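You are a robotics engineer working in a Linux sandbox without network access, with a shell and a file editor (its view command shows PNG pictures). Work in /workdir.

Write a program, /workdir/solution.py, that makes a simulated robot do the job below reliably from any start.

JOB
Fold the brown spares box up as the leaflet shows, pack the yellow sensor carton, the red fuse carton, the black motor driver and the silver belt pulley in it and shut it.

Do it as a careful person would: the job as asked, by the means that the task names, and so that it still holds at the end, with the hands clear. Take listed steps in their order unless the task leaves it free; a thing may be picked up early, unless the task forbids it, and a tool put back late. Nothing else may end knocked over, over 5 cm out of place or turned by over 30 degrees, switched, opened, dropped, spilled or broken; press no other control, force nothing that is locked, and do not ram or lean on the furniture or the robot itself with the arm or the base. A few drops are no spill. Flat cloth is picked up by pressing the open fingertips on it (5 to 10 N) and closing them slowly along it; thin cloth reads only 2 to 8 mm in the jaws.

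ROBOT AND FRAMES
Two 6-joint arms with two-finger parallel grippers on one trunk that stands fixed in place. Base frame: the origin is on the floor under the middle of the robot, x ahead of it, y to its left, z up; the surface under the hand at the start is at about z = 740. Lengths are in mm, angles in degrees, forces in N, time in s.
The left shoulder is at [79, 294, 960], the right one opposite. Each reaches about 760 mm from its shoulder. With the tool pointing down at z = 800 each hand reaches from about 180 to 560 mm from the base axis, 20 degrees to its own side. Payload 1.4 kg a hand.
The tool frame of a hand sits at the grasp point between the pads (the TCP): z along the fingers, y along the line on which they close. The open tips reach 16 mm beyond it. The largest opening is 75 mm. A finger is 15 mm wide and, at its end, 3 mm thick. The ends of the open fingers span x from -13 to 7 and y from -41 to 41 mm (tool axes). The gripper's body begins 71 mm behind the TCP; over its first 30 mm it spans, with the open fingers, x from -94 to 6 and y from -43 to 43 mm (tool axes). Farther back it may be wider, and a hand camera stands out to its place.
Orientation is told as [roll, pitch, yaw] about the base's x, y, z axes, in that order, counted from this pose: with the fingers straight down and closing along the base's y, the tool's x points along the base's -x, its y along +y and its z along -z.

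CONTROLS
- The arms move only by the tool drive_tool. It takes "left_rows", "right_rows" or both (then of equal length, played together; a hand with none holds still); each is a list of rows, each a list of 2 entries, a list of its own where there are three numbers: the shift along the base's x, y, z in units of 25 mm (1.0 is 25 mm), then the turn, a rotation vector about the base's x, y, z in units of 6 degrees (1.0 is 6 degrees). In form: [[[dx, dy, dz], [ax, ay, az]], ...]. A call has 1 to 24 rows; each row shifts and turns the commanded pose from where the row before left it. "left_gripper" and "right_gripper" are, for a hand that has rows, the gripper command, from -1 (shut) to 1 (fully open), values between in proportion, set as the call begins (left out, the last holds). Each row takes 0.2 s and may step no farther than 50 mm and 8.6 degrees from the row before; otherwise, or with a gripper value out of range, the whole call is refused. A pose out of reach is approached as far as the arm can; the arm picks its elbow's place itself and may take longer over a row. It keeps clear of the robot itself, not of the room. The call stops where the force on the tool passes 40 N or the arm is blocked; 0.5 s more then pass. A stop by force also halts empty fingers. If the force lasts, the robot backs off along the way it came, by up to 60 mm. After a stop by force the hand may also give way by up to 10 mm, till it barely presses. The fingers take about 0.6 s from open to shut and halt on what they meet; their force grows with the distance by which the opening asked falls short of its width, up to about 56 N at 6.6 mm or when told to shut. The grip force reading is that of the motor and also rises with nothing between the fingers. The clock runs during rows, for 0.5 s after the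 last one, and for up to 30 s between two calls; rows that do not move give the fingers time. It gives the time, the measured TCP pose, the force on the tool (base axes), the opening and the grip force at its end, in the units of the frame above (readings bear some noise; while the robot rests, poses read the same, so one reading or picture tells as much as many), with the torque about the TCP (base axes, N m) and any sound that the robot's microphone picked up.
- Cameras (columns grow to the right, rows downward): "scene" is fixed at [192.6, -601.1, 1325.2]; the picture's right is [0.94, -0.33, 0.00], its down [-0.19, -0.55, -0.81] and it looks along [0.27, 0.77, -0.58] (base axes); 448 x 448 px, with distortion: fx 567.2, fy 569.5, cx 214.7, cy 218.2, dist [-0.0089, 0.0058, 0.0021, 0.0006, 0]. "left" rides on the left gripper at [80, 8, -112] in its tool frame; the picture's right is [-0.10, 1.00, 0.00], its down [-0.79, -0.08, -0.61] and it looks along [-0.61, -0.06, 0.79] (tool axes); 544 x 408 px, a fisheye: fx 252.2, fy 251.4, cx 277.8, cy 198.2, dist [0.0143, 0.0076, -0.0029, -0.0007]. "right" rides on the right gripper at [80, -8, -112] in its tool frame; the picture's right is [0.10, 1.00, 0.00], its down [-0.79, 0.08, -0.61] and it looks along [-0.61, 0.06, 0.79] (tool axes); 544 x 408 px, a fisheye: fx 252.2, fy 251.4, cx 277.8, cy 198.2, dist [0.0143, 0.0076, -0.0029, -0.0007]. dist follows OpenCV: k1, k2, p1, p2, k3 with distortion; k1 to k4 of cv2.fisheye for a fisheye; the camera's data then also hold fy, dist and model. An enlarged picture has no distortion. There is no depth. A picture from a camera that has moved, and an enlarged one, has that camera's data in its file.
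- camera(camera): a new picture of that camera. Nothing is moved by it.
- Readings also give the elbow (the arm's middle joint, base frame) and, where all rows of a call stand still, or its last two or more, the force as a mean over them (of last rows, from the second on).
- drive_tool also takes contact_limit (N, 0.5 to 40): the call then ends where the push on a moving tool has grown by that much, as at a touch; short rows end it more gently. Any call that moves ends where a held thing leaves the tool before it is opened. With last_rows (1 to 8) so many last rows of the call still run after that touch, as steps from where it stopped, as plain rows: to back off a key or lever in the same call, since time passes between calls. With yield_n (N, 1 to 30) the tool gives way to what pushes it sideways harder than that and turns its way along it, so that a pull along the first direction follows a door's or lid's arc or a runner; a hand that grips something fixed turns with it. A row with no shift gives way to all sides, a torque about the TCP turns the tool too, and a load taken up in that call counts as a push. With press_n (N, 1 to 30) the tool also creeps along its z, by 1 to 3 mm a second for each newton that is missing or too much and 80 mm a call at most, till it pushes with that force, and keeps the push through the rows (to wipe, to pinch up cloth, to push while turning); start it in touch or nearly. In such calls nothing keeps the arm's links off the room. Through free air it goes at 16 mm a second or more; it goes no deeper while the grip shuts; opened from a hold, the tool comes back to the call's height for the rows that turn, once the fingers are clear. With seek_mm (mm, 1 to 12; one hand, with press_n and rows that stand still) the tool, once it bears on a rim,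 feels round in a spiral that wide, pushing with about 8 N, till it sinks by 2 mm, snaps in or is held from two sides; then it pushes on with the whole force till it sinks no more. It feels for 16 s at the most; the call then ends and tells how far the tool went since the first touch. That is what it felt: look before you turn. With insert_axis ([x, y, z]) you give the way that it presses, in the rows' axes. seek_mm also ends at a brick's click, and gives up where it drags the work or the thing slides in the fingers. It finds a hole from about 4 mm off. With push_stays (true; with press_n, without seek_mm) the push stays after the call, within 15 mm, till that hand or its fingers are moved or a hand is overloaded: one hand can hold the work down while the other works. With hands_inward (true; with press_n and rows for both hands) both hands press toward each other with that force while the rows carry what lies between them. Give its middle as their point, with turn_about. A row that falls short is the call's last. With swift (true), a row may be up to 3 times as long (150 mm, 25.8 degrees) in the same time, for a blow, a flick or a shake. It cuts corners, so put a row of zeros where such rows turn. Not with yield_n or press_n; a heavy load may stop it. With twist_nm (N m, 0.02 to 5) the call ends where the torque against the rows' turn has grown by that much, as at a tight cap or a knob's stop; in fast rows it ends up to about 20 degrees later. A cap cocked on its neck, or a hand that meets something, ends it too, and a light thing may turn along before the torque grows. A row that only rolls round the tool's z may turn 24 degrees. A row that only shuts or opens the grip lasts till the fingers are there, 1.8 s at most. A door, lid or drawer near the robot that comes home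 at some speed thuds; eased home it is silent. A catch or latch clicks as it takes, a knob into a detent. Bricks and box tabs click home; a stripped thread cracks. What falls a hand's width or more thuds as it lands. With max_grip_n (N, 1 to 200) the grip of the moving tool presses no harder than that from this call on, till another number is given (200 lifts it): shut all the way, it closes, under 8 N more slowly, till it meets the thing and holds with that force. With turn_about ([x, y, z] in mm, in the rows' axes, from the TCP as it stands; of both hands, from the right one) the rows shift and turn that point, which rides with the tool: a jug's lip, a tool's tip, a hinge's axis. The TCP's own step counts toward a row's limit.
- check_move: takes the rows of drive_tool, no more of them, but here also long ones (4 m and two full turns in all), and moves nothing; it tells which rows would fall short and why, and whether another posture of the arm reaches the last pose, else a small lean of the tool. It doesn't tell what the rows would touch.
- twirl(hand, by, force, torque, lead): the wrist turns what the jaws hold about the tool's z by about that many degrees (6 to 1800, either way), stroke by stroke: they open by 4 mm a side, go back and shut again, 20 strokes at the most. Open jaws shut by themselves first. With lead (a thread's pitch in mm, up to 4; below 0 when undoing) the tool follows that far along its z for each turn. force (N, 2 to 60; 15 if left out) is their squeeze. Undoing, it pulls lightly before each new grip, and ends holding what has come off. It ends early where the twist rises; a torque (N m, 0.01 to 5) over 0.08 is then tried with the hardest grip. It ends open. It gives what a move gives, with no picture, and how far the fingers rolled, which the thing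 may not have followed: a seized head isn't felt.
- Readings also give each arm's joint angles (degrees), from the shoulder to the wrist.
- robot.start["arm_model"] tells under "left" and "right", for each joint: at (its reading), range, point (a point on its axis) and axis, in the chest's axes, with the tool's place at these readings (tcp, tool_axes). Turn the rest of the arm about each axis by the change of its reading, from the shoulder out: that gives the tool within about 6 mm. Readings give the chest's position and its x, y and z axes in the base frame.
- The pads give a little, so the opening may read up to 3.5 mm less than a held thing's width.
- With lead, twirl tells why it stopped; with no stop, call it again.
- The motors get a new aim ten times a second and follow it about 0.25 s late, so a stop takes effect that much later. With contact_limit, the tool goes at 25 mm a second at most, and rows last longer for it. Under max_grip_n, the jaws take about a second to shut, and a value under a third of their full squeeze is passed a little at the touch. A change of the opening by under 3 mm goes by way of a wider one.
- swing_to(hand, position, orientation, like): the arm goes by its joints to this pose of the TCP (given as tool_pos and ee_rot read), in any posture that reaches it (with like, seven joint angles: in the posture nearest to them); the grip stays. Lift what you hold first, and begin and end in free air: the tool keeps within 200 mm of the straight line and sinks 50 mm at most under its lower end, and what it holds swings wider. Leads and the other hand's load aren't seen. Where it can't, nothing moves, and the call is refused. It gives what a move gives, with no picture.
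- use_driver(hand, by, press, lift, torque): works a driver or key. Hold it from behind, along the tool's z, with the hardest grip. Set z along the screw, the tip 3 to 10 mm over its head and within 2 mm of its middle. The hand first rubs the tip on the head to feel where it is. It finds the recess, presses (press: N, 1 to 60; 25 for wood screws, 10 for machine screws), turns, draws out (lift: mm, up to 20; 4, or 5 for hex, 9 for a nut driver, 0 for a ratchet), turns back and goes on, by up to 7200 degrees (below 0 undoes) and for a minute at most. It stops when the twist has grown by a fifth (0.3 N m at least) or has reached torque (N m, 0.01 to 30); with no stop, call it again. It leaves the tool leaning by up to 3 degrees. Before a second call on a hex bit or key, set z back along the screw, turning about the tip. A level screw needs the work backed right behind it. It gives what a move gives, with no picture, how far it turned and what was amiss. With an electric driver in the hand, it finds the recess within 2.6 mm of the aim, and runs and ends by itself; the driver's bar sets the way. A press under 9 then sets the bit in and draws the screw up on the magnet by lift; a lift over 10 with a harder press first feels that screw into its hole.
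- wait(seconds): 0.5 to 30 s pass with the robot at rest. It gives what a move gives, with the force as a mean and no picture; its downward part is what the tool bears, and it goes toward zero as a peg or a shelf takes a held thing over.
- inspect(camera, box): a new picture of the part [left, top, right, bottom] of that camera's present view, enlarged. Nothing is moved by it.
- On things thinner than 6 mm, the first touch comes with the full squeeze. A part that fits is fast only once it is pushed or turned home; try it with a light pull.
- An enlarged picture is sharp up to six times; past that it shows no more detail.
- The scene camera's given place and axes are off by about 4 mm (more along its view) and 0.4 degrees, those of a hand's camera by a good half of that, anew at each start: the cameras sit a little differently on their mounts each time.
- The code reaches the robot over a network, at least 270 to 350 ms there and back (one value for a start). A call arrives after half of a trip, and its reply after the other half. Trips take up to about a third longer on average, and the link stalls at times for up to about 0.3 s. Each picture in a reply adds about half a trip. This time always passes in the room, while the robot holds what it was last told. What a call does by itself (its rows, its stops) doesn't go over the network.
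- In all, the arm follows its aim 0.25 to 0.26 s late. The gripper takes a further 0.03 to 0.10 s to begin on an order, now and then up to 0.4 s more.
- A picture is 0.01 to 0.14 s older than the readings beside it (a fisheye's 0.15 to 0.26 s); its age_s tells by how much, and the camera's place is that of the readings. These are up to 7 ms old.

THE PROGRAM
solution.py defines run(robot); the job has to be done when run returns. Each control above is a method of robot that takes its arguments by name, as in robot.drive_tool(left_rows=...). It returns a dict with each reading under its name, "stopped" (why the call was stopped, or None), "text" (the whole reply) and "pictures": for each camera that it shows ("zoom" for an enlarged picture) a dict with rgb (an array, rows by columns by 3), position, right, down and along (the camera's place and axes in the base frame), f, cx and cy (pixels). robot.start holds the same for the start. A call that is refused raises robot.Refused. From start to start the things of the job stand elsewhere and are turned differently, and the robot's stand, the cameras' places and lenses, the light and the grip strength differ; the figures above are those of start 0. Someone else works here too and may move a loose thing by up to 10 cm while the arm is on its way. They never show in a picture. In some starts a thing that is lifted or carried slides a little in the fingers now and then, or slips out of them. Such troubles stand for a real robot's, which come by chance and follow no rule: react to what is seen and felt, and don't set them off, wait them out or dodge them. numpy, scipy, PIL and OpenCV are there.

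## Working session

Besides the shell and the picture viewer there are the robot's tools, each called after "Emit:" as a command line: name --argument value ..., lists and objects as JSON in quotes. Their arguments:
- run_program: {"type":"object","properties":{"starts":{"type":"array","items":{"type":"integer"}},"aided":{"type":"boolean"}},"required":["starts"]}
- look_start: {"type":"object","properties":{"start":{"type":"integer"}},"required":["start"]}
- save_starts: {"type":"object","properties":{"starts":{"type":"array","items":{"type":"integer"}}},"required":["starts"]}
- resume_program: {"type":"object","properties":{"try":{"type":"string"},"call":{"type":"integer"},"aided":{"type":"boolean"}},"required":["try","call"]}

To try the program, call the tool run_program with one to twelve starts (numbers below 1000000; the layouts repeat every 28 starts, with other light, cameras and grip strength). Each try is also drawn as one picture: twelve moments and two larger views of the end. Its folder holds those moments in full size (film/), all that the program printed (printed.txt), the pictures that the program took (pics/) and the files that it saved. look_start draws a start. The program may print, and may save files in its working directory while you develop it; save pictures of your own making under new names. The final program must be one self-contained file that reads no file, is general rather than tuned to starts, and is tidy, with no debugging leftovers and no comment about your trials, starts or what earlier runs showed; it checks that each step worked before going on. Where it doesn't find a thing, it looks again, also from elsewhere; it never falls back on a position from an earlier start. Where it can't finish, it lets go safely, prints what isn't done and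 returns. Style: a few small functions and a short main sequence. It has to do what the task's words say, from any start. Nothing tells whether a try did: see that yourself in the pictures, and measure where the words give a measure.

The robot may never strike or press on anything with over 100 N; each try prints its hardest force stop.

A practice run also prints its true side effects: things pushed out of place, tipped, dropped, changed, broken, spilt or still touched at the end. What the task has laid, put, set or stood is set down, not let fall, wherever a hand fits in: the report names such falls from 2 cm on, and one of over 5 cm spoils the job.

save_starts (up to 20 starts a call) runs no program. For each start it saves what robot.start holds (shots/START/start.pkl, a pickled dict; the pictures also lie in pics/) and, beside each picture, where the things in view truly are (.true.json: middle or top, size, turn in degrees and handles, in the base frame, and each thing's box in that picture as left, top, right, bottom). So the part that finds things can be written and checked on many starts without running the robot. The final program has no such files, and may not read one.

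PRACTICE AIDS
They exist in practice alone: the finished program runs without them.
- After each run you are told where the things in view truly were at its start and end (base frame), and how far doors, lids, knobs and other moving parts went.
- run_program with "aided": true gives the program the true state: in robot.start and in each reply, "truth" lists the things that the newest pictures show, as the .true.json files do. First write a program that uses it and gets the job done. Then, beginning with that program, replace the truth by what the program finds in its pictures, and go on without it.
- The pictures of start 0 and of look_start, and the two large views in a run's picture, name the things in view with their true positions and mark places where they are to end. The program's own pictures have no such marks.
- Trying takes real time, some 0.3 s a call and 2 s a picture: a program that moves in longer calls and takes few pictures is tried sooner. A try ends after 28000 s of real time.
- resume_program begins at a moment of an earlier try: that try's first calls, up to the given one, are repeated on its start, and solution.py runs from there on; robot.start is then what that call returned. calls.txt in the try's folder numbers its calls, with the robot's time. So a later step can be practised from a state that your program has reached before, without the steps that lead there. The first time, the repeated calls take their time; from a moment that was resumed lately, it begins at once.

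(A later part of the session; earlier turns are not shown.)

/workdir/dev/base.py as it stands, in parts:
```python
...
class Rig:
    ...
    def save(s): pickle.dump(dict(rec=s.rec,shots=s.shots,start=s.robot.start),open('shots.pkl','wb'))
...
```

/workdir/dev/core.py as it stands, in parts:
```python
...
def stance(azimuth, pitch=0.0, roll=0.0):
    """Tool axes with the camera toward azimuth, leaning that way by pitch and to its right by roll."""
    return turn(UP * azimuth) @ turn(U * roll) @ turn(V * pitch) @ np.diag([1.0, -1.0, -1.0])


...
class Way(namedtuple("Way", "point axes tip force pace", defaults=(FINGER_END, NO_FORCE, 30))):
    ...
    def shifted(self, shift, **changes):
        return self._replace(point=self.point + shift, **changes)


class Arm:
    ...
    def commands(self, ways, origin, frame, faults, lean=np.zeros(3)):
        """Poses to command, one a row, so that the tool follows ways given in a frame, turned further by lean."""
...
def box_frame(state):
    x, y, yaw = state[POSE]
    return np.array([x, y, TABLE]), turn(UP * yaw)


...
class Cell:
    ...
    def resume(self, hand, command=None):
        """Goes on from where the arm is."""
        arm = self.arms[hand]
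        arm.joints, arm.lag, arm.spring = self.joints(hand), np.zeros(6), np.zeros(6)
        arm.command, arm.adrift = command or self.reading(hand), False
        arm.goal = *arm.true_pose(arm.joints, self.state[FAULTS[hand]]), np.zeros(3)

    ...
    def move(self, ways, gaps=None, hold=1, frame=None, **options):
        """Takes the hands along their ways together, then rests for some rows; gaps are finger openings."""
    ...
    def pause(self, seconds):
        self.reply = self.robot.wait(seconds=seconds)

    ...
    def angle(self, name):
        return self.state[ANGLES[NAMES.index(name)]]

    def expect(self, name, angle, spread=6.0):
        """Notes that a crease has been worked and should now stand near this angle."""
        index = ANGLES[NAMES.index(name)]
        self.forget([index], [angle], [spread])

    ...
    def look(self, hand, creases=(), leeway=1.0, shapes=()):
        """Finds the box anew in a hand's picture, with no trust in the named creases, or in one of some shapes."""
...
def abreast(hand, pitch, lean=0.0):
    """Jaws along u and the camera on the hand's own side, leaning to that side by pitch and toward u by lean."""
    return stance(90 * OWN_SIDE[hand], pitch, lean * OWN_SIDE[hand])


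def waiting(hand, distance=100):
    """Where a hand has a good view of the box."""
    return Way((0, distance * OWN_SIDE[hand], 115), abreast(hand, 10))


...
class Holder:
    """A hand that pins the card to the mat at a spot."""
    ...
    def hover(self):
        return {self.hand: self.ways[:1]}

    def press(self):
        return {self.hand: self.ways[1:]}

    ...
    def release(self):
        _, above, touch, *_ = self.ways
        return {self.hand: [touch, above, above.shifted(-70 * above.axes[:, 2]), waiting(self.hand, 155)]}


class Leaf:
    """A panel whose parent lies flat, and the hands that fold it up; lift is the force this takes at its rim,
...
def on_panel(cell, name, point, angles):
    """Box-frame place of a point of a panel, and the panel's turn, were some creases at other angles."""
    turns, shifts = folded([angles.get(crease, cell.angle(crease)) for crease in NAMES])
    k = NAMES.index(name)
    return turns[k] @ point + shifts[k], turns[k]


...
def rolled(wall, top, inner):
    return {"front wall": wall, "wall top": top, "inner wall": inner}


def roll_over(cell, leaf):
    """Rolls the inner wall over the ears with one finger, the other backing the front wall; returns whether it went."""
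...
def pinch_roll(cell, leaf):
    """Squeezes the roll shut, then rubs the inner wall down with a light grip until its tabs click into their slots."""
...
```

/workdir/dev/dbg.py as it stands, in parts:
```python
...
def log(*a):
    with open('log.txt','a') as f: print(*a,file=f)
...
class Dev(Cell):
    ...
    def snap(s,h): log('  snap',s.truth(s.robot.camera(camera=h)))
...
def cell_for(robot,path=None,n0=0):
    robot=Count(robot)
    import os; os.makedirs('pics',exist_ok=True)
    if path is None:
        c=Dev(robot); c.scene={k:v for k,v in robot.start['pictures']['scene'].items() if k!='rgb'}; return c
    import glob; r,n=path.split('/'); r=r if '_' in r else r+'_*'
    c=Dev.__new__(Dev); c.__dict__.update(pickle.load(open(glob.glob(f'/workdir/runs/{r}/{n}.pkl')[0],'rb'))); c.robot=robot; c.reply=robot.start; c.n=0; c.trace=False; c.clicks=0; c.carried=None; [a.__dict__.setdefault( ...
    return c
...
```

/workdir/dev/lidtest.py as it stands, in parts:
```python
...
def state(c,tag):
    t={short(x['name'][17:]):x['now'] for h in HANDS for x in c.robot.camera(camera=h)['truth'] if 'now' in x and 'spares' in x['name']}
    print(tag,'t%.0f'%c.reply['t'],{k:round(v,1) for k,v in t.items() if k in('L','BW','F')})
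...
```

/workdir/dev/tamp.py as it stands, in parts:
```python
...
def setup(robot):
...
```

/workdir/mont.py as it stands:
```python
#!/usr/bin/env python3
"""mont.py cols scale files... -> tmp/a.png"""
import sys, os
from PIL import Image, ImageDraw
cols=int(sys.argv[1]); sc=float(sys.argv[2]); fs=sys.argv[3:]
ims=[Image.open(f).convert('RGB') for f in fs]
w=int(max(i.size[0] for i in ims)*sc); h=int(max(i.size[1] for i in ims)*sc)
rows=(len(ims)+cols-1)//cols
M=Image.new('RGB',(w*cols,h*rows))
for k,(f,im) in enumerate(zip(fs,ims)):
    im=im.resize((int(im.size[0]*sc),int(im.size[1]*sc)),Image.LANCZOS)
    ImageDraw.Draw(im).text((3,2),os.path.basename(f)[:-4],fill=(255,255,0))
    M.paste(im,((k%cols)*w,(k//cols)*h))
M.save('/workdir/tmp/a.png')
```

Emit:
resume_program --try "117_start26" --call 400 --aided true

```text
start 26: the program ran to its end; ended at 695 s after 86 calls; force stops 0; side effects: spares box front is still touched; spares box inner is still touched; picture: runs/122_start26/film.png
truly, at the start (base frame, mm): brown spares box middle [337.0, 22.0, 741.0], turned 163.0 degrees; yellow sensor carton middle [505.0, 258.0, 750.0], turned -53.0 degrees; brown spares box inside top [337.0, 20.0, 743.0], turned 163.0 degrees; red fuse carton middle [547.0, 163.0, 750.0], turned -76.0 degrees; black motor driver middle [511.0, -3.0, 749.0], turned -82.0 degrees; silver belt pulley middle [545.0, -115.0, 750.0], turned 52.0 degrees; brown spares box back wall middle [307.0, -76.0, 741.0], turned to -0.0 degrees (shut 90.0, open 0.0); brown spares box right back ear middle [202.0, -43.0, 741.0], turned to 0.0 degrees (shut 90.0, open 0.0); brown spares box lid middle [278.0, -168.0, 741.0], turned to 0.0 degrees (shut 90.0,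 open 0.0); brown spares box right lid wing middle [182.0, -142.0, 741.0], turned to 0.0 degrees (shut 90.0, open 0.0); brown spares box right front ear middle [263.0, 152.0, 741.0], turned to -0.0 degrees (shut 90.0, open 0.0); brown spares box right side middle [232.0, 54.0, 741.0], turned to -0.0 degrees (shut 90.0, open 0.0); brown spares box left back ear middle [411.0, -108.0, 741.0], turned to 0.0 degrees (shut 90.0, open 0.0); brown spares box left lid wing middle [371.0, -201.0, 741.0], turned to 0.0 degrees (shut 90.0, open 0.0); brown spares box wall top middle [376.0, 147.0, 741.0], turned to -0.0 degrees (shut 90.0, open 0.0); brown spares box inner wall middle [385.0, 174.0, 741.0], turned to -0.0 degrees (shut 90.0, open 0.0)
truly, at the end (base frame, mm): brown spares box middle [419.0, 46.0, 743.0], turned 179.0 degrees; yellow sensor carton middle [505.0, 258.0, 750.0], turned -53.0 degrees; brown spares box inside top [419.0, 44.0, 745.0], turned 179.0 degrees; red fuse carton middle [585.0, 293.0, 750.0], turned -3.0 degrees; black motor driver middle [311.0, 368.0, 749.0], turned 2.0 degrees; silver belt pulley middle [596.0, -191.0, 750.0], turned 51.0 degrees; brown spares box wall top middle [420.0, 118.0, 798.0], turned to 57.4 degrees (shut 90.0, open 0.0); brown spares box inner wall middle [420.0, 115.0, 774.0], turned to 121.9 degrees (shut 90.0, open 0.0); brown spares box front wall middle [420.0, 121.0, 770.0], turned to 90.6 degrees (shut 90.0, open 0.0); brown spares box right front ear middle [365.0, 119.0, 771.0], turned to 90.0 degrees (shut 90.0, open 0.0); brown spares box left front ear middle [476.0, 118.0, 771.0], turned to 90.0 degrees (shut 90.0, open 0.0); brown spares box right side middle [334.0, 46.0, 769.0], turned to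 88.3 degrees (shut 90.0, open 0.0); brown spares box left side middle [504.0, 44.0, 769.0], turned to 88.3 degrees (shut 90.0, open 0.0); brown spares box lid middle [416.0, -154.0, 742.0], turned to -0.0 degrees (shut 90.0, open 0.0); brown spares box right back ear middle [361.0, -22.0, 768.0], turned to 100.9 degrees (shut 90.0, open 0.0); brown spares box back wall middle [418.0, -57.0, 742.0], turned to 1.2 degrees (shut 90.0, open 0.0)
truly, parts that move: brown spares box back wall turns from 90 (shut) to 0 (open) degrees: -0 at the start, -0 to 1.9 on the way, 1.2 at the end; brown spares box right back ear turns from 90 (shut) to 0 (open) degrees: 0 at the start, 0 to 101.5 on the way, 100.9 at the end; brown spares box lid turns from 90 (shut) to 0 (open) degrees: 0 at the start, -0.4 to 0.2 on the way, -0 at the end; brown spares box right lid wing turns from 90 (shut) to 0 (open) degrees: 0 at the start, 0 to 0 on the way, 0 at the end; brown spares box right front ear turns from 90 (shut) to 0 (open) degrees: -0 at the start, -0 to 90 on the way, 90 at the end; brown spares box right side turns from 90 (shut) to 0 (open) degrees: -0 at the start, -0 to 88.3 on the way, 88.3 at the end; brown spares box left back ear turns from 90 (shut) to 0 (open) degrees: 0 at the start, 0 to 93.2 on the way, 93.1 at the end; brown spares box left lid wing turns from 90 (shut) to 0 (open) degrees: 0 at the start, 0 to 0 on the way, 0 at the end
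```

```bash
cd /workdir; cut -c1-220 runs/122_start26/log.txt; ./mont.py 3 0.9 $(ls runs/122_start26/pics/*_left.png | tail -6)
```

```text
t596 l(0,73,10)e(-5,-1,-3) g10 (396,48,744,-2,1) FW=90 IW=119 WT=60 FFE=90 NFE=90 FS=88 red(585,293,750,-3,0) bla(311,368,749,2,0) sil(596,-191,750,51,0)
VARIANT 28 200
OBSTACLE other arm
t599 l(0,67,12)e(-9,1,-4) g30 b0.4 r(0,-32,75)e(6,-4,6) (395,54,742,-1,0) IW=107 WT=49
t602 r(0,-32,3)e(-1,-11,-3) b0.9 
t605 l(0,69,28)e(-10,2,-6) g22 
t607 l(0,73,28)e(-10,3,-5) g8.2 IW=123 WT=57
t611 l(0,73,28)e(-11,3,-6) g8.2 b0.2 r(0,-155,115)e(4,-1,4) 
  snap 
t613 l(0,73,26)e(-6,-20,-3) g8.6 b0.7 (400,33,741,-1,0) IW=121 WT=59
t615 l(0,73,26)e(-2,-39,-2) g9.1 b0.7 (404,15,741,-2,0) IW=118 WT=61
t617 l(0,73,26)e(3,-55,-3) g11 b0.7 (410,-2,741,-1,0) IW=115 WT=64
  snap 
t620 l(0,73,24)e(-3,-6,2) g8.1 (402,43,743,-1,1) IW=122 WT=58
VARIANT 42 25
OBSTACLE other arm
t623 l(0,67,12)e(-5,-3,-2) g30 b0.6 r(0,-32,75)e(7,-6,6) (401,52,741,-1,0) IW=105 WT=50
t626 r(0,-32,3)e(-1,-10,-4) b0.9 
t630 l(0,69,42)e(-10,1,-7) g22 WT=45 IW=102 FW=88 NS=87
t632 l(0,73,42)e(-10,1,-7) g8.7 WT=53 IW=123 FW=91
t636 l(0,73,42)e(-10,1,-7) g8 b0.1 r(0,-155,115)e(6,-1,3) WT=56
  snap 
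t638 l(0,73,40)e(-5,-13,-5) g8.8 b0.7 (406,40,741,-1,0) WT=60 IW=119
t640 l(0,73,40)e(-6,-11,-5) g11 b0.8 WT=63 IW=116
t642 l(0,73,40)e(-7,-9,-5) g14 b0.8 
  snap 
t645 l(0,73,38)e(-5,0,-1) g8.6 (405,50,744,-2,2) WT=60 IW=120
VARIANT 35 200
OBSTACLE other arm
t649 l(0,67,12)e(-6,-1,-2) g30 b0.7 r(0,-32,75)e(6,-5,8) (406,53,741,-2,0) IW=106 WT=49
t652 r(0,-32,3)e(1,-11,-4) b0.9 
t655 l(0,69,35)e(-9,2,-8) g22 WT=47
t657 l(0,73,35)e(-9,2,-6) g8 WT=56 IW=123
t661 l(0,73,35)e(-10,3,-7) g7.9 b0.0 r(0,-155,115)e(4,-2,4) 
  snap 
t663 l(0,73,33)e(-5,-22,-4) g8.4 b0.7 (411,31,741,-2,0) WT=59 IW=120
t665 l(0,73,33)e(-1,-36,-4) g9.5 b0.7 (415,16,741,-2,0) WT=62 IW=118
t667 l(0,73,33)e(1,-44,-4) g11 b0.7 (418,7,741,-1,0) WT=68 IW=112
  snap 
t670 l(0,73,31)e(-3,-6,0) g8.4 (412,43,743,-1,1) WT=58 IW=121
VARIANT 42 200
OBSTACLE other arm
t673 l(0,67,12)e(-6,-3,-3) g30 b0.5 r(0,-32,75)e(6,-4,8) (412,51,741,-2,0) IW=104 WT=51
t676 r(0,-32,3)e(0,-9,-3) b0.9 
t680 l(0,69,42)e(-11,1,-6) g22 WT=47 IW=101 FW=88
t682 l(0,73,42)e(-10,1,-6) g8.2 WT=55 IW=122 FW=91
t686 l(0,73,42)e(-11,1,-6) g8.3 b0.2 r(0,-155,115)e(5,-1,4) 
  snap 
t689 l(0,73,40)e(-7,-9,-4) g8.5 b0.7 (415,42,741,-2,0) WT=61 IW=119
t691 l(0,73,40)e(-3,-25,-4) g10 b0.8 (420,27,741,-1,0) WT=66 IW=114
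t693 l(0,73,40)e(-3,-23,-4) g12 b0.8 WT=72 IW=109
  snap 
t695 l(0,73,38)e(-4,-4,1) g8.1 (419,46,743,-1,1) WT=58 IW=122
```

```bash
cd /workdir && ls runs/118_start26/pics/*_left.png | tail -5; python - <<'E'
from PIL import Image
import glob
a=sorted(glob.glob('/workdir/runs/118_start26/pics/*_left.png'))[-3:-1]
b=['/workdir/runs/117_start26/pics/421_left.png','/workdir/runs/117_start26/pics/429_left.png']
M=Image.new('RGB',(1400,1200))
for k,f in enumerate(a+b):
    M.paste(Image.open(f).crop((0,0,280,240)).resize((700,600),Image.LANCZOS),((k%2)*700,(k//2)*600))
M.save('/workdir/tmp/a.png')
E
```

```text
runs/118_start26/pics/372_left.png
runs/118_start26/pics/380_left.png
runs/118_start26/pics/392_left.png
runs/118_start26/pics/401_left.png
runs/118_start26/pics/429_left.png
```

View /workdir/tmp/a.png

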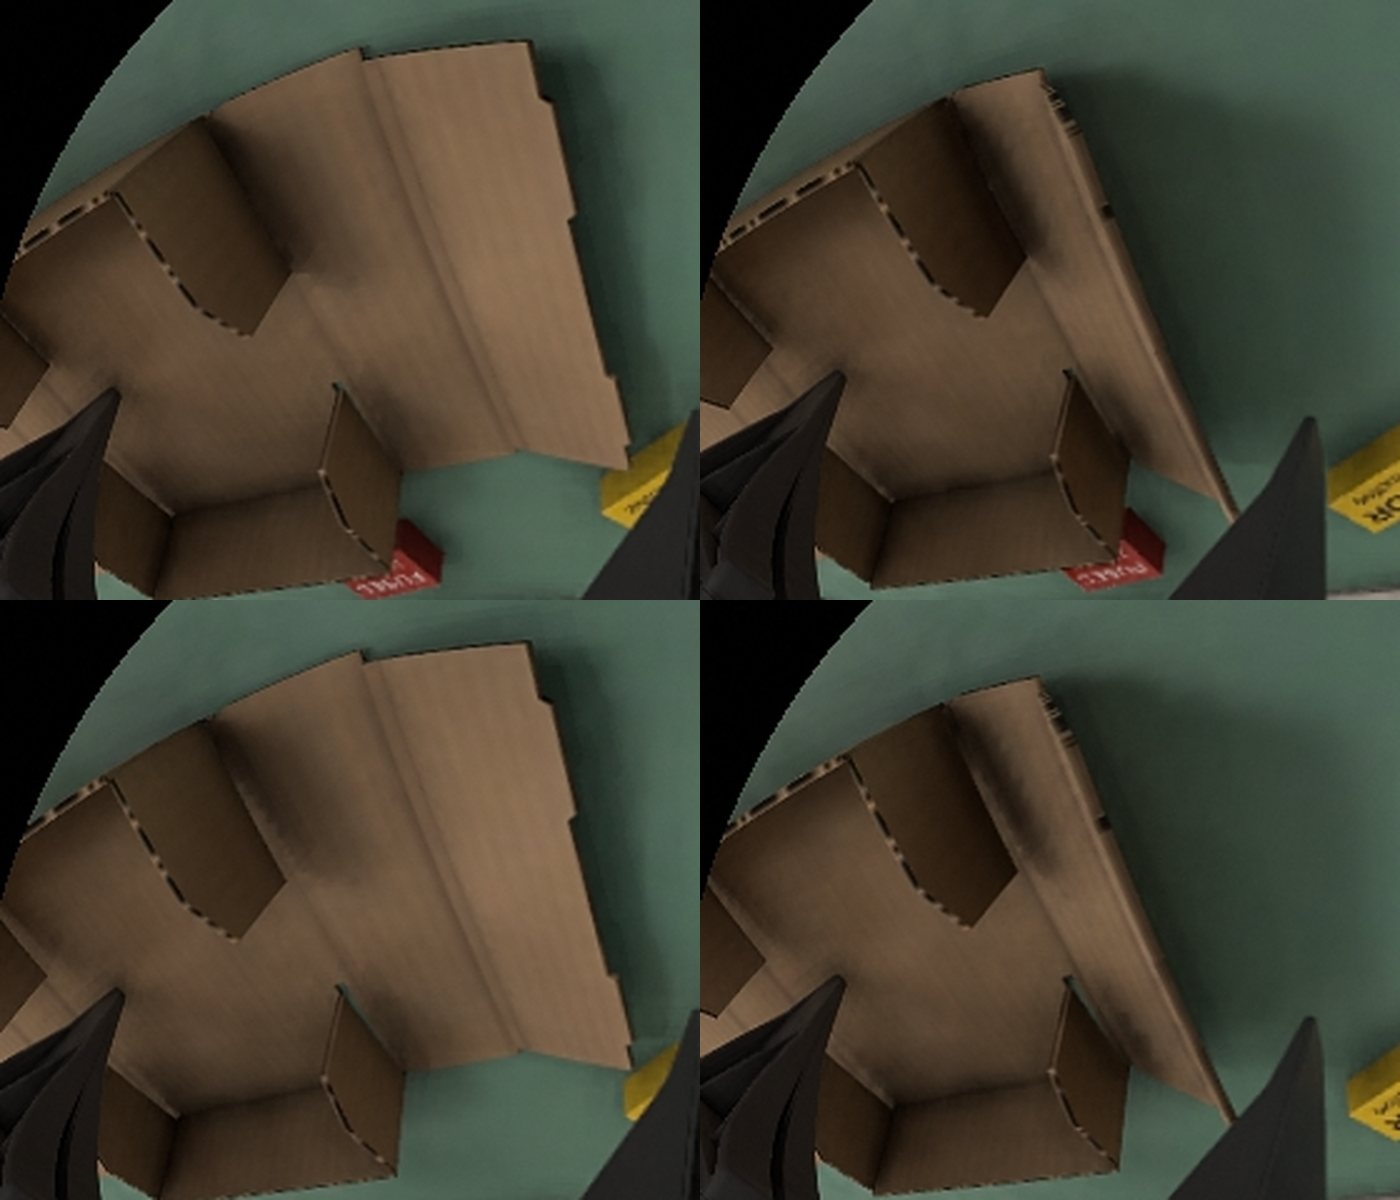

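```bash
cd /workdir && cat >> dev/tamp.py <<'E'
def test2(robot,vs,grip=8,force=26):
    c,astride=setup(robot); hand='left'
    holder=Holder("right",0,-32,abreast("right",36),18)
    hold=Way((38,73,22),stance(180),CORNER,pace=6)
    c.move({hand:[astride(67,12,6,3)],**holder.hover()},{hand:30},hold=2,max_grip_n=200)
    c.move(holder.press())
    c.move({'left':[hold.shifted(-6*V)]})
    c.move({'left':[hold]},{'left':0},hold=3)
    c.move({'left':[hold.but(force=-3*UP)]},{'left':0},hold=2,max_grip_n=grip)
    c.move(holder.release())
    axes=stance(-75,12,21); along=axes[:,2]
    for v in vs:
        touch=Way(np.array([-60,v,WALL]),axes,CORNER,pace=5)
        c.move({'right':[touch.shifted(-70*along-40*V,pace=30),touch.shifted(-20*along,pace=15)]},{'right':0},hold=2)
        c.look('right',leeway=10)
        c.move({'right':[touch.shifted(-15*along),touch]})
        c.move({'right':[touch.but(force=force/2*along)]})
        c.move({'right':[touch.but(force=force*along)]},hold=5); c.snap('left')
        c.move({'right':[touch,touch.shifted(-20*along)]})
        if c.clicks>=2: break
    c.move({'right':[touch.shifted(-70*along-40*V,pace=30),waiting('right',155)]})
def test3(robot,variants):
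    c,astride=setup(robot); hand='left'
    holder=Holder("right",0,-32,abreast("right",36),18)
    for z,first in variants:
        log('VARIANT',z,first)
        c.move({hand:[astride(67,12,6,3)],**holder.hover()},{hand:30},hold=2,max_grip_n=200)
        c.move(holder.press())
        c.move({hand:[astride(69,z,first)]},{hand:22},hold=2)
        c.move({hand:[astride(71,z,first)]},{hand:0},hold=3)
        c.move({hand:[astride(71,z,first,3)],**holder.release()}); c.snap('left')
        for lean,down in (10,6),(20,8),(30,10),(40,12):
            c.move({hand:[astride(73+lean/2,z,first+lean,down)]},hold=2)
        c.pause(3); c.snap('left')
        c.move({hand:[astride(73,z-4,4)]},hold=0)
        if c.clicks>=2: break
        c.move({hand: [astride(67, 12, 6, 3), astride(67, 12, 6)]}, {hand: 30}, hold=2, max_grip_n=200)
        c.move({hand: [astride(75, 16, 4)]}, {hand: 0}, hold=3)
        c.move({hand: [astride(73, 16, 0, 3)]}, {hand: 0}, hold=2, max_grip_n=13)
        c.move({hand: [astride(75, 12, 8, 12), astride(78, 7, 18, 17)]}, hold=3)
        c.move({hand: [astride(73, 10, 4)]}, hold=0)
        if c.clicks>=2: break
E
cat > solution.py <<'E'
import sys; sys.path.insert(0,'/workdir/dev')
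from tamp import *
def run(robot): test3(robot,[(44,-15),(44,-25)])
E
```

```text
(no output)
```

Emit:
resume_program --try "117_start26" --call 400 --aided true

```text
start 26: the program ran to its end; ended at 684 s after 70 calls; force stops 0; side effects: spares box front is still touched; spares box inner is still touched; picture: runs/123_start26/film.png
truly, at the start (base frame, mm): brown spares box middle [337.0, 22.0, 741.0], turned 163.0 degrees; yellow sensor carton middle [505.0, 258.0, 750.0], turned -53.0 degrees; brown spares box inside top [337.0, 20.0, 743.0], turned 163.0 degrees; red fuse carton middle [547.0, 163.0, 750.0], turned -76.0 degrees; black motor driver middle [511.0, -3.0, 749.0], turned -82.0 degrees; silver belt pulley middle [545.0, -115.0, 750.0], turned 52.0 degrees; brown spares box back wall middle [307.0, -76.0, 741.0], turned to -0.0 degrees (shut 90.0, open 0.0); brown spares box right back ear middle [202.0, -43.0, 741.0], turned to 0.0 degrees (shut 90.0, open 0.0); brown spares box lid middle [278.0, -168.0, 741.0], turned to 0.0 degrees (shut 90.0, open 0.0); brown spares box right lid wing middle [182.0, -142.0, 741.0], turned to 0.0 degrees (shut 90.0, open 0.0); brown spares box right front ear middle [263.0, 152.0, 741.0], turned to -0.0 degrees (shut 90.0, open 0.0); brown spares box right side middle [232.0, 54.0, 741.0], turned to -0.0 degrees (shut 90.0, open 0.0); brown spares box left back ear middle [411.0, -108.0, 741.0], turned to 0.0 degrees (shut 90.0, open 0.0); brown spares box left lid wing middle [371.0, -201.0, 741.0], turned to 0.0 degrees (shut 90.0, open 0.0); brown spares box wall top middle [376.0, 147.0, 741.0], turned to -0.0 degrees (shut 90.0, open 0.0); brown spares box inner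 wall middle [385.0, 174.0, 741.0], turned to -0.0 degrees (shut 90.0, open 0.0)
truly, at the end (base frame, mm): brown spares box middle [404.0, 48.0, 743.0], turned 178.0 degrees; yellow sensor carton middle [505.0, 258.0, 750.0], turned -53.0 degrees; brown spares box inside top [404.0, 46.0, 744.0], turned 178.0 degrees; red fuse carton middle [585.0, 293.0, 750.0], turned -3.0 degrees; black motor driver middle [311.0, 368.0, 749.0], turned 2.0 degrees; silver belt pulley middle [596.0, -191.0, 750.0], turned 51.0 degrees; brown spares box front wall middle [406.0, 123.0, 770.0], turned to 90.4 degrees (shut 90.0, open 0.0); brown spares box inner wall middle [406.0, 117.0, 773.0], turned to 115.9 degrees (shut 90.0, open 0.0); brown spares box wall top middle [406.0, 120.0, 796.0], turned to 63.8 degrees (shut 90.0, open 0.0); brown spares box right front ear middle [351.0, 122.0, 770.0], turned to 90.0 degrees (shut 90.0, open 0.0); brown spares box left front ear middle [462.0, 119.0, 770.0], turned to 90.0 degrees (shut 90.0, open 0.0); brown spares box right side middle [319.0, 50.0, 768.0], turned to 88.1 degrees (shut 90.0, open 0.0); brown spares box left side middle [489.0, 44.0, 768.0], turned to 88.1 degrees (shut 90.0, open 0.0); brown spares box lid middle [398.0, -152.0, 741.0], turned to -0.0 degrees (shut 90.0, open 0.0); brown spares box left back ear middle [458.0, -26.0, 768.0], turned to 93.1 degrees (shut 90.0, open 0.0); brown spares box right back ear middle [345.0, -19.0, 768.0], turned to 100.7 degrees (shut 90.0, open 0.0)
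truly, parts that move: brown spares box back wall turns from 90 (shut) to 0 (open) degrees: -0 at the start, -1.8 to 1.9 on the way, 0 at the end; brown spares box right back ear turns from 90 (shut) to 0 (open) degrees: 0 at the start, 0 to 101.5 on the way, 100.7 at the end; brown spares box lid turns from 90 (shut) to 0 (open) degrees: 0 at the start, -0.7 to 0 on the way, -0 at the end; brown spares box right lid wing turns from 90 (shut) to 0 (open) degrees: 0 at the start, 0 to 0 on the way, 0 at the end; brown spares box right front ear turns from 90 (shut) to 0 (open) degrees: -0 at the start, -0 to 90 on the way, 90 at the end; brown spares box right side turns from 90 (shut) to 0 (open) degrees: -0 at the start, -0 to 88.5 on the way, 88.1 at the end; brown spares box left back ear turns from 90 (shut) to 0 (open) degrees: 0 at the start, 0 to 93.2 on the way, 93.1 at the end; brown spares box left lid wing turns from 90 (shut) to 0 (open) degrees: 0 at the start, 0 to 0.1 on the way, 0.1 at the end
```

```bash
cd /workdir; cut -c1-160 runs/123_start26/log.txt; cat > solution.py <<'E'
import sys; sys.path.insert(0,'/workdir/dev')
from tamp import *
def run(robot): test2(robot,[54,74,59,69,64])
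E
```

```text
t596 l(0,73,10)e(-6,-1,-3) g9.7 (396,48,744,-2,2) FW=90 IW=120 WT=60 FFE=90 NFE=90 FS=88 red(585,293,750,-3,0) bla(311,368,749,2,0) sil(596,-191,750,51,0)
VARIANT 44 -15
OBSTACLE other arm
t599 l(0,67,12)e(-9,-1,-3) g30 b0.5 r(0,-32,75)e(4,-4,5) (395,54,743,-1,1) IW=109 WT=46
t602 r(0,-32,3)e(-2,-10,-3) b0.9 
t606 l(0,69,44)e(-11,3,-7) g22 (394,53,741,-1,0) WT=43 IW=96 FW=87 NS=87
t608 l(0,71,44)e(-10,4,-7) g11 WT=49 IW=119 FW=90
t612 l(0,71,44)e(-11,11,-8) g8.1 b0.1 r(0,-155,115)e(3,-2,2) (395,54,758,-1,12) WT=60
  snap 
t614 l(0,78,44)e(-12,0,-9) g8.1 b0.4 (393,53,747,-1,4)
t616 l(0,83,44)e(-8,-14,-8) g8.2 b0.5 (398,48,742,-1,0)
t618 l(0,88,44)e(-4,-30,-6) g9.1 b0.6 (402,39,743,-2,1) WT=64 IW=116
t620 l(0,93,44)e(-2,-40,-9) g12 b0.5 (404,32,741,-2,0) WT=72 IW=108
  snap 
t627 l(0,73,40)e(-5,-3,-1) g7.9 (400,47,744,-1,1) WT=57 IW=122
t631 l(0,67,12)e(-4,-2,1) g30 (400,49,742,-2,0) IW=101
t633 l(0,75,16)e(-2,-9,1) g8.3 (401,42,743,-2,1) IW=121
t635 l(0,73,16)e(-4,-2,-2) g8.7 b0.6 (399,48,742,-1,0) WT=60
t638 l(0,78,7)e(-2,-11,6) g16 b1.0 (403,41,741,-2,0) IW=115 WT=64
t640 l(0,73,10)e(-4,-1,-2) g9.7 (400,49,743,-2,1)
VARIANT 44 -25
OBSTACLE other arm
t643 l(0,67,12)e(-9,0,-3) g30 b0.6 r(0,-32,75)e(8,-6,9) (398,54,743,-1,1) IW=102 WT=53
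t646 r(0,-32,3)e(0,-10,-3) b0.9 
t650 l(0,69,44)e(-11,4,-8) g22 (397,54,741,-1,0) WT=49 IW=93 FW=87
t652 l(0,71,44)e(-11,4,-9) g15 WT=52 IW=108 FW=89
t656 l(0,71,44)e(-12,12,-9) g8.2 b0.0 r(0,-155,115)e(5,-2,3) (397,52,770,0,21) WT=65 IW=115
  snap 
t658 l(0,78,44)e(-14,9,-9) g8.1 b0.4 (394,60,757,-1,12)
t660 l(0,83,44)e(-9,-1,-10) g8.1 b0.5 (398,57,747,-1,4)
t662 l(0,88,44)e(-8,-13,-9) g8.2 b0.5 (401,55,741,-2,0)
t664 l(0,93,44)e(-4,-32,-10) g9.5 b0.5 (406,41,741,-1,0) WT=72 IW=108
  snap 
t671 l(0,73,40)e(-5,-8,0) g8.1 (405,42,745,0,2) WT=64 IW=116
t675 l(0,67,12)e(-3,-2,0) g30 (405,50,742,-2,0) IW=101 WT=56
t677 l(0,75,16)e(-3,-7,0) g8.1 (405,44,744,-2,2) IW=120 WT=59
t679 l(0,73,16)e(-5,0,-4) g8.8 b0.4 (403,49,742,-1,0)
t681 l(0,78,7)e(0,-14,5) g16 b1.0 (408,39,741,-2,0) IW=115 WT=65
t684 l(0,73,10)e(-5,-1,-3) g9.6 (404,48,743,-2,1)
```

Emit:
resume_program --try "117_start26" --call 400 --aided true

```text
start 26: the program crashed; ended at 676 s after 71 calls; force stops 0; side effects: spares box front is still touched; spares box roll is still touched; spares box inner is still touched; picture: runs/124_start26/film.png
truly, at the start (base frame, mm): brown spares box middle [337.0, 22.0, 741.0], turned 163.0 degrees; yellow sensor carton middle [505.0, 258.0, 750.0], turned -53.0 degrees; brown spares box inside top [337.0, 20.0, 743.0], turned 163.0 degrees; red fuse carton middle [547.0, 163.0, 750.0], turned -76.0 degrees; black motor driver middle [511.0, -3.0, 749.0], turned -82.0 degrees; silver belt pulley middle [545.0, -115.0, 750.0], turned 52.0 degrees; brown spares box back wall middle [307.0, -76.0, 741.0], turned to -0.0 degrees (shut 90.0, open 0.0); brown spares box right back ear middle [202.0, -43.0, 741.0], turned to 0.0 degrees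 (shut 90.0, open 0.0); brown spares box lid middle [278.0, -168.0, 741.0], turned to 0.0 degrees (shut 90.0, open 0.0); brown spares box right lid wing middle [182.0, -142.0, 741.0], turned to 0.0 degrees (shut 90.0, open 0.0); brown spares box right front ear middle [263.0, 152.0, 741.0], turned to -0.0 degrees (shut 90.0, open 0.0); brown spares box right side middle [232.0, 54.0, 741.0], turned to -0.0 degrees (shut 90.0, open 0.0); brown spares box left back ear middle [411.0, -108.0, 741.0], turned to 0.0 degrees (shut 90.0, open 0.0); brown spares box left lid wing middle [371.0, -201.0, 741.0], turned to 0.0 degrees (shut 90.0, open 0.0); brown spares box wall top middle [376.0, 147.0, 741.0], turned to -0.0 degrees (shut 90.0, open 0.0); brown spares box inner wall middle [385.0, 174.0, 741.0], turned to -0.0 degrees (shut 90.0, open 0.0)
truly, at the end (base frame, mm): brown spares box middle [444.0, 61.0, 743.0], turned 177.0 degrees; yellow sensor carton middle [505.0, 258.0, 750.0], turned -53.0 degrees; brown spares box inside top [444.0, 59.0, 744.0], turned 177.0 degrees; red fuse carton middle [585.0, 293.0, 750.0], turned -3.0 degrees; black motor driver middle [311.0, 368.0, 749.0], turned 2.0 degrees; silver belt pulley middle [596.0, -191.0, 750.0], turned 51.0 degrees; brown spares box inner wall middle [448.0, 131.0, 771.0], turned to 117.8 degrees (shut 90.0, open 0.0); brown spares box front wall middle [448.0, 137.0, 767.0], turned to 90.4 degrees (shut 90.0, open 0.0); brown spares box wall top middle [448.0, 134.0, 794.0], turned to 61.8 degrees (shut 90.0, open 0.0); brown spares box right front ear middle [393.0, 137.0, 768.0], turned to 89.9 degrees (shut 90.0, open 0.0); brown spares box right side middle [359.0, 66.0, 768.0], turned to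 88.0 degrees (shut 90.0, open 0.0); brown spares box left side middle [529.0, 56.0, 769.0], turned to 88.0 degrees (shut 90.0, open 0.0); brown spares box right back ear middle [383.0, -3.0, 770.0], turned to 101.1 degrees (shut 90.0, open 0.0); brown spares box left back ear middle [496.0, -16.0, 770.0], turned to 88.6 degrees (shut 90.0, open 0.0); brown spares box back wall middle [438.0, -41.0, 744.0], turned to -1.0 degrees (shut 90.0, open 0.0); leaflet middle [715.0, 59.0, 873.0], turned -92.0 degrees
truly, parts that move: brown spares box back wall turns from 90 (shut) to 0 (open) degrees: -0 at the start, -1.3 to 1.3 on the way, -1 at the end; brown spares box right back ear turns from 90 (shut) to 0 (open) degrees: 0 at the start, 0 to 101.5 on the way, 101.1 at the end; brown spares box lid turns from 90 (shut) to 0 (open) degrees: 0 at the start, -0.3 to 0.2 on the way, -0.3 at the end; brown spares box right lid wing turns from 90 (shut) to 0 (open) degrees: 0 at the start, 0 to 0.1 on the way, 0.1 at the end; brown spares box right front ear turns from 90 (shut) to 0 (open) degrees: -0 at the start, -0 to 90 on the way, 89.9 at the end; brown spares box right side turns from 90 (shut) to 0 (open) degrees: -0 at the start, -0 to 88.1 on the way, 88 at the end; brown spares box left back ear turns from 90 (shut) to 0 (open) degrees: 0 at the start, 0 to 93.2 on the way, 88.6 at the end; brown spares box left lid wing turns from 90 (shut) to 0 (open) degrees: 0 at the start, 0 to 0 on the way, 0 at the end
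Traceback (most recent call last):
  File "solution.py", line 3, in run
    def run(robot): test2(robot,[54,74,59,69,64])
                    ~~~~~^^^^^^^^^^^^^^^^^^^^^^^^
  File "/workdir/dev/tamp.py", line 74, in test2
    c.move({'right':[touch.but(force=force*along)]},hold=5); c.snap('left')
    ~~~~~~^^^^^^^^^^^^^^^^^^^^^^^^^^^^^^^^^^^^^^^^^^^^^^^^^
  File "/workdir/dev/dbg.py", line 32, in move
    try: Cell.move(s,ways,gaps,hold,frame,**kw)
         ~~~~~~~~~^^^^^^^^^^^^^^^^^^^^^^^^^^^^^
  File "/workdir/dev/core.py", line 556, in move
    paths, hold = self.drive(paths, gaps, hold, options), 0
                  ~~~~~~~~~~^^^^^^^^^^^^^^^^^^^^^^^^^^^^
  File "/workdir/dev/dbg.py", line 41, in drive
    try: r=Cell.drive(s,paths,*a)
           ~~~~~~~~~~^^^^^^^^^^^^
  File "/workdir/dev/core.py", line 582, in drive
    raise Trouble("a move fell short")
core.Trouble: a move fell short
```

```bash
cd /workdir; cut -c1-160 runs/124_start26/log.txt
```

```text
t596 l(0,73,10)e(-6,-1,-3) g10 (396,48,744,-2,2) FW=90 IW=120 WT=60 FFE=90 NFE=90 FS=88 red(585,293,750,-3,0) bla(311,368,749,2,0) sil(596,-191,750,51,0)
OBSTACLE other arm
t599 l(0,67,12)e(-10,0,-3) g30 b0.5 r(0,-32,75)e(4,-4,5) (394,54,742,-1,0) IW=107 WT=48
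t602 r(0,-32,3)e(-3,-11,-3) b0.9 FBE=89
t605 l(38,67,22)e(-15,-1,3) g30 (398,53,741,-3,0) IW=102 WT=44 FW=88 NS=87
t607 l(38,73,22)e(-15,2,3) g8.3 IW=122 WT=57 FW=91
t609 l(38,73,22)e(-16,2,4) g8.3 b1.4 
t613 r(0,-155,115)e(5,-1,4) 
t616 r(-66,48,72)e(4,-6,8) 
 L1 r 110 (393,45,-4) FW=91 WT=64 IW=115 FS=89 FFE=90 NS=90 NFE=90 NBE=102
t620 r(-60,54,54)e(3,-4,8) 
t622 r(-60,54,54)e(8,6,7) b1.0 (401,55,743,-3,1)
t625 r(-60,54,54)e(15,21,3) b0.8 (408,59,743,-5,1) IW=120 WT=60
  snap 
t629 r(-66,48,72)e(5,-4,2) (413,55,743,-2,1)
OBSTACLE other arm
OBSTACLE other arm
t633 r(-66,68,72)e(4,-4,7) 
 L2 r 93 (403,45,-4)
t636 r(-60,74,54)e(3,-1,17) 
t638 r(-60,74,54)e(8,4,17) b1.3 (416,57,743,-3,1)
t641 r(-60,74,54)e(9,4,2) b0.9 (423,61,744,-4,2)
  snap 
OBSTACLE other arm
t646 r(-66,68,72)e(4,0,-3) (426,58,742,-1,1)
OBSTACLE other arm
OBSTACLE other arm
OBSTACLE other arm
t650 r(-66,53,72)e(5,-2,5) 
 L3 r 113 (417,47,-3)
t654 r(-60,59,54)e(2,1,18) 
t656 r(-60,59,54)e(6,9,18) b1.3 (427,60,742,-4,1)
t659 r(-60,59,54)e(15,21,11) b0.9 (434,64,743,-6,1)
  snap 
t663 r(-66,53,72)e(2,-6,-7) (439,56,743,-1,1)
OBSTACLE other arm
OBSTACLE other arm
OBSTACLE other arm
OBSTACLE other arm
t668 r(-66,63,72)e(2,-2,4) (436,55,743,-1,1)
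 L4 r 92 (428,47,-3)
t671 r(-60,69,54)e(0,-1,22) (438,59,742,-3,1)
t673 r(-60,69,54)e(5,6,21) b1.4 (441,61,742,-4,1)
OBSTACLE other arm
SHORT call 395 ['right hand out of reach, approached as far as the arm can: row 4 (row 4: the arm would meet the other arm; short by 3.0 mm and 0.0 degrees)']
    left q0 (21,54,71,50,93,17) q (21,54,71,50,93,18) pos (475,133,779) F (4,3,-1)
    right q0 (60,47,76,29,95,-42) q (60,47,82,24,92,-42) pos (358,136,812) F (-7,-4,21)
   rows right (351,133,766)(60,54,77,26,92,-42) (347,128,766)(60,53,80,25,90,-42) (345,124,756)(59,53,81,24,89,-42) (342,118,746)(59,54,82,23,89,-42) (338,112,7
TROUBLE a move fell short ['right hand out of reach, approached as far as the arm can: row 4 (row 4: the arm would meet the other arm; short by 3.0 mm and 0.0 d
```

```bash
cd /workdir && cat >> dev/tamp.py <<'E'
def setup2(robot):
    c=cell_for(robot,'118/k3')
    for h in HANDS: c.resume(h)
    holder=Holder("right",0,-32,abreast("right",36),18); leaf=Leaf("front wall","left",holder,105.3,2.3,7.3,15)
    c.snap('right'); c.snap('left')
    for n in 'far side','near side','far front ear','near front ear': c.expect(n,c.angle(n),5)
    c.expect('wall top',22,12); c.look('left',['front wall'],leeway=10)
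    a=c.arms['right']; a.command=a.commands(holder.ways[2:],*box_frame(c.state),c.state[FAULTS['right']])[-1]
    return c,leaf
E
cat > solution.py <<'E'
import sys; sys.path.insert(0,'/workdir/dev')
from tamp import *
def run(robot):
    c,leaf=setup2(robot); c.trace=1
    ok=roll_over(c,leaf); c.trace=0
    if ok: pinch_roll(c,leaf)
E
```

```text
(no output)
```

Emit:
resume_program --try "117_start26" --call 382 --aided true

```text
start 26: the program ran to its end; ended at 645 s after 75 calls; force stops 0; side effects: spares box is still touched; spares box front is still touched; spares box inner is still touched; picture: runs/125_start26/film.png
truly, at the start (base frame, mm): brown spares box middle [337.0, 22.0, 741.0], turned 163.0 degrees; yellow sensor carton middle [505.0, 258.0, 750.0], turned -53.0 degrees; brown spares box inside top [337.0, 20.0, 743.0], turned 163.0 degrees; red fuse carton middle [547.0, 163.0, 750.0], turned -76.0 degrees; black motor driver middle [511.0, -3.0, 749.0], turned -82.0 degrees; silver belt pulley middle [545.0, -115.0, 750.0], turned 52.0 degrees; brown spares box back wall middle [307.0, -76.0, 741.0], turned to -0.0 degrees (shut 90.0, open 0.0); brown spares box right back ear middle [202.0, -43.0, 741.0], turned to 0.0 degrees (shut 90.0, open 0.0); brown spares box lid middle [278.0, -168.0, 741.0], turned to 0.0 degrees (shut 90.0, open 0.0); brown spares box right lid wing middle [182.0, -142.0, 741.0], turned to 0.0 degrees (shut 90.0, open 0.0); brown spares box right front ear middle [263.0, 152.0, 741.0], turned to -0.0 degrees (shut 90.0, open 0.0); brown spares box right side middle [232.0, 54.0, 741.0], turned to -0.0 degrees (shut 90.0, open 0.0); brown spares box left back ear middle [411.0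, -108.0, 741.0], turned to 0.0 degrees (shut 90.0, open 0.0); brown spares box left lid wing middle [371.0, -201.0, 741.0], turned to 0.0 degrees (shut 90.0, open 0.0); brown spares box wall top middle [376.0, 147.0, 741.0], turned to -0.0 degrees (shut 90.0, open 0.0); brown spares box inner wall middle [385.0, 174.0, 741.0], turned to -0.0 degrees (shut 90.0, open 0.0)
truly, at the end (base frame, mm): brown spares box middle [401.0, 51.0, 742.0], turned 178.0 degrees; yellow sensor carton middle [505.0, 258.0, 750.0], turned -53.0 degrees; brown spares box inside top [401.0, 50.0, 743.0], turned 178.0 degrees; red fuse carton middle [585.0, 293.0, 750.0], turned -3.0 degrees; black motor driver middle [311.0, 368.0, 749.0], turned 2.0 degrees; silver belt pulley middle [596.0, -191.0, 750.0], turned 51.0 degrees; brown spares box front wall middle [403.0, 128.0, 768.0], turned to 90.5 degrees (shut 90.0, open 0.0); brown spares box inner wall middle [403.0, 121.0, 771.0], turned to 118.3 degrees (shut 90.0, open 0.0); brown spares box wall top middle [403.0, 124.0, 795.0], turned to 61.2 degrees (shut 90.0, open 0.0); brown spares box right front ear middle [347.0, 126.0, 769.0], turned to 90.0 degrees (shut 90.0, open 0.0); brown spares box left front ear middle [459.0, 123.0, 769.0], turned to 90.0 degrees (shut 90.0, open 0.0); brown spares box right side middle [316.0, 54.0, 768.0], turned to 88.0 degrees (shut 90.0, open 0.0); brown spares box left side middle [486.0, 49.0, 768.0], turned to 88.0 degrees (shut 90.0, open 0.0); brown spares box lid middle [395.0, -148.0, 741.0], turned to -0.0 degrees (shut 90.0, open 0.0); brown spares box back wall middle [398.0, -51.0, 741.0], turned to 0.4 degrees (shut 90.0, open 0.0); brown spares box right back ear middle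 [342.0, -15.0, 768.0], turned to 100.4 degrees (shut 90.0, open 0.0)
truly, parts that move: brown spares box back wall turns from 90 (shut) to 0 (open) degrees: -0 at the start, -2.1 to 2.8 on the way, 0.4 at the end; brown spares box right back ear turns from 90 (shut) to 0 (open) degrees: 0 at the start, -25.7 to 172.1 on the way, 100.4 at the end; brown spares box lid turns from 90 (shut) to 0 (open) degrees: 0 at the start, -0.7 to 1.6 on the way, -0 at the end; brown spares box right lid wing turns from 90 (shut) to 0 (open) degrees: 0 at the start, 0 to 0.2 on the way, 0.1 at the end; brown spares box right front ear turns from 90 (shut) to 0 (open) degrees: -0 at the start, -25.7 to 146.8 on the way, 90 at the end; brown spares box right side turns from 90 (shut) to 0 (open) degrees: -0 at the start, -0 to 145.9 on the way, 88 at the end; brown spares box left back ear turns from 90 (shut) to 0 (open) degrees: 0 at the start, -6.7 to 172.1 on the way, 93.2 at the end; brown spares box left lid wing turns from 90 (shut) to 0 (open) degrees: 0 at the start, 0 to 0.2 on the way, 0.1 at the end
```

```bash
cd /workdir; cut -c1-160 runs/125_start26/log.txt
```

```text
  snap (395,52,741,-1,0) NS=84 WT=28 FS=82 FW=34 red(585,293,750,-3,0) bla(311,368,749,2,0) sil(596,-191,750,51,0)
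  snap 
 L1 l 233 (393,44,-2) FW=31 WT=37 NBE=102
t572 l(0,173,80)e(-1,10,-10) g50 
t573 l(0,173,55)e(-7,6,-8) g50 
t575 l(0,141,55)e(-3,3,-8) g50 b2.4 
t578 l(0,93,83)e(-4,5,-10) g50 b2.1 WT=31 FW=63
t579 l(0,67,84)e(-5,7,-8) g50 b1.9 WT=36 IW=3 FW=79 NFE=88
t581 l(0,62,83)e(-5,4,-8) g50 b0.9 FW=84
t582 l(0,53,77)e(-4,-1,-6) g50 b0.4 WT=44 IW=5 FW=91 NFE=95 FFE=96
t584 l(0,47,69)e(-5,1,-5) g50 b0.5 WT=56 IW=10 NFE=100 FFE=99
t585 l(0,45,63)e(-5,0,-1) g50 b0.9 WT=58 IW=14
t586 l(0,44,56)e(-5,0,1) g50 b1.0 WT=55 IW=36
t588 l(0,43,55)e(-5,2,-2) g35 b0.9 WT=59 FS=85
t590 l(0,43,46)e(-4,0,5) g35 b1.2 WT=55 IW=49 NFE=97
t591 l(0,44,38)e(-4,-5,-5) g35 b0.6 WT=61 IW=70 FFE=94 NFE=94 NS=86
t592 l(0,47,30)e(-5,-7,-9) g35 b0.3 IW=74 WT=69 FS=87
t595 l(0,66,21)e(-4,-2,-7) g25 b-0.0 IW=87 FW=88 WT=72 NFE=90 FFE=90
t599 r(0,-155,115)e(-10,-6,-11) 
t601 l(0,67,12)e(-3,2,-5) g30 (396,57,742,-1,0) IW=90 WT=70
t604 l(0,75,16)e(0,-3,-6) g8.5 (396,51,745,-2,2) IW=115 WT=65 NS=88 BW=2
t605 l(0,73,16)e(-2,3,-12) g8.7 b-0.7 (395,55,741,-2,0) BW=0
t608 l(0,78,7)e(4,-13,-3) g17 b0.8 (401,42,741,-2,0) FW=90 IW=112 WT=68
t610 l(0,73,10)e(1,2,-5) g10 (398,54,742,-2,1)
t613 l(0,67,12)e(-2,4,-7) g30 (397,58,743,-2,1) IW=101 WT=57
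t615 l(0,75,16)e(0,-1,-6) g8.7 (397,53,745,-2,3) IW=120 WT=60 BW=3
t617 l(0,73,16)e(-1,3,-14) g8.6 b-0.9 (396,56,742,-2,0) BW=0
t619 l(0,78,7)e(4,-21,-3) g14 b0.8 (402,36,741,-2,0) IW=117 WT=62
t622 l(0,73,10)e(2,-2,-6) g9.3 (400,50,743,-2,1)
t624 l(0,67,12)e(-2,3,-7) g30 (397,59,742,-2,0) IW=103 WT=54
t627 l(0,75,16)e(-1,-3,-7) g8.4 (397,52,745,-2,2) IW=121 WT=59 BW=2
t629 l(0,73,16)e(-3,4,-14) g9.2 b-0.9 (395,57,741,-1,0) BW=0
t631 l(0,78,7)e(0,-7,-2) g18 b0.9 (398,47,741,-2,0) IW=118
t634 l(0,73,10)e(1,-1,-5) g9.3 (398,52,743,-2,1)
t636 l(0,67,12)e(-2,4,-7) g30 (397,58,742,-2,0) IW=103 WT=55
t638 l(0,75,16)e(-2,0,-6) g8.5 (396,55,745,-2,3) IW=120 WT=60 BW=3
t640 l(0,73,16)e(-3,5,-14) g8.8 b-0.9 (395,57,742,-2,0) BW=0
t643 l(0,78,7)e(2,-16,-3) g16 b0.8 (401,40,741,-2,0) IW=118
t645 l(0,73,10)e(3,-1,-7) g9.6 (401,51,742,-2,0)
```

```bash
cd /workdir && cat >> dev/tamp.py <<'E'
def roll2(cell, leaf, d, stage2):
    first, bent = cell.angle("front wall"), cell.angle("wall top") + cell.angle("inner wall")
    def rolling(span, wall, over, inward, down):
        over = max(over, bent - 10)
        reach=np.interp(over, *d); k=(np.interp(over, [90, 135], [27, 32])+7)/(reach+7)
        spot = 0, 134.3 + reach, 0
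        point = on_panel(cell, "inner wall", spot, rolled(wall, over * 0.6, over * 0.4))[0]
        axes = leaf.axes(np.interp(over, [80, 135], [-26, -10]))
        return Way(point, axes, CORNER - (span / 2 + 1.5) * leaf.outer, k*(-inward * V - down * UP), 9)
    span, stages = 50, [(first, 0, 0.5, -0.5), (70, 0, 1, -0.3), (88, 3, 1.2, 0), (91, 25, 2.4, 1.1),
                            (91, 48, 3.1, 2.8), (91, 66, 2.5, 4.2), (90, 80, 1.5, 5), (89, 95, 1.5, 6)]
    ways = [rolling(span, *stage) for stage in stages]
    outside = ways[0].shifted(32 * V, force=NO_FORCE, pace=30)
    cell.move({leaf.hand: [outside.shifted(25 * UP), outside]}, {leaf.hand: span})
    cell.move({leaf.hand: ways[:4]}, hold=0)
    cell.trace=1
    cell.move({leaf.hand: ways[4:]}, hold=0)
    ways = [rolling(35, 90, *stage) for stage in stage2]
    cell.move({leaf.hand: ways}, {leaf.hand: 35}, hold=0)
    cell.trace=0
def pinch2(cell, leaf, n=1):
    hand, clicks = leaf.hand, cell.clicks
    def astride(v, height, lean, down=0):
        return Way((0, v, height), leaf.axes(lean), CORNER, -down * UP, 3)
    cell.move({hand: [astride(66, 21, 0, 3).but(pace=5)]}, {hand: 25})
    cell.move(leaf.holder.release())
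    for squeeze in (11, 16, 8, 13)[:n]:
        cell.move({hand: [astride(67, 12, 6, 3), astride(67, 12, 6)]}, {hand: 30}, hold=2, max_grip_n=200)
        cell.move({hand: [astride(75, 16, 4)]}, {hand: 0}, hold=3)
        cell.move({hand: [astride(73, 16, 0, 3)]}, {hand: 0}, hold=2, max_grip_n=squeeze)
        cell.move({hand: [astride(75, 12, 8, 12), astride(78, 7, 18, 17)]}, hold=3)
        if cell.clicks >= clicks + 2: break
E
cat > solution.py <<'E'
import sys; sys.path.insert(0,'/workdir/dev')
from tamp import *
def run(robot):
    c,leaf=setup2(robot)
    roll2(c,leaf,([110,138],[13,32]),[(95,3,6),(110,2.5,7),(125,2,7),(138,1.5,7)])
    pinch2(c,leaf)
E
```

```text
(no output)
```

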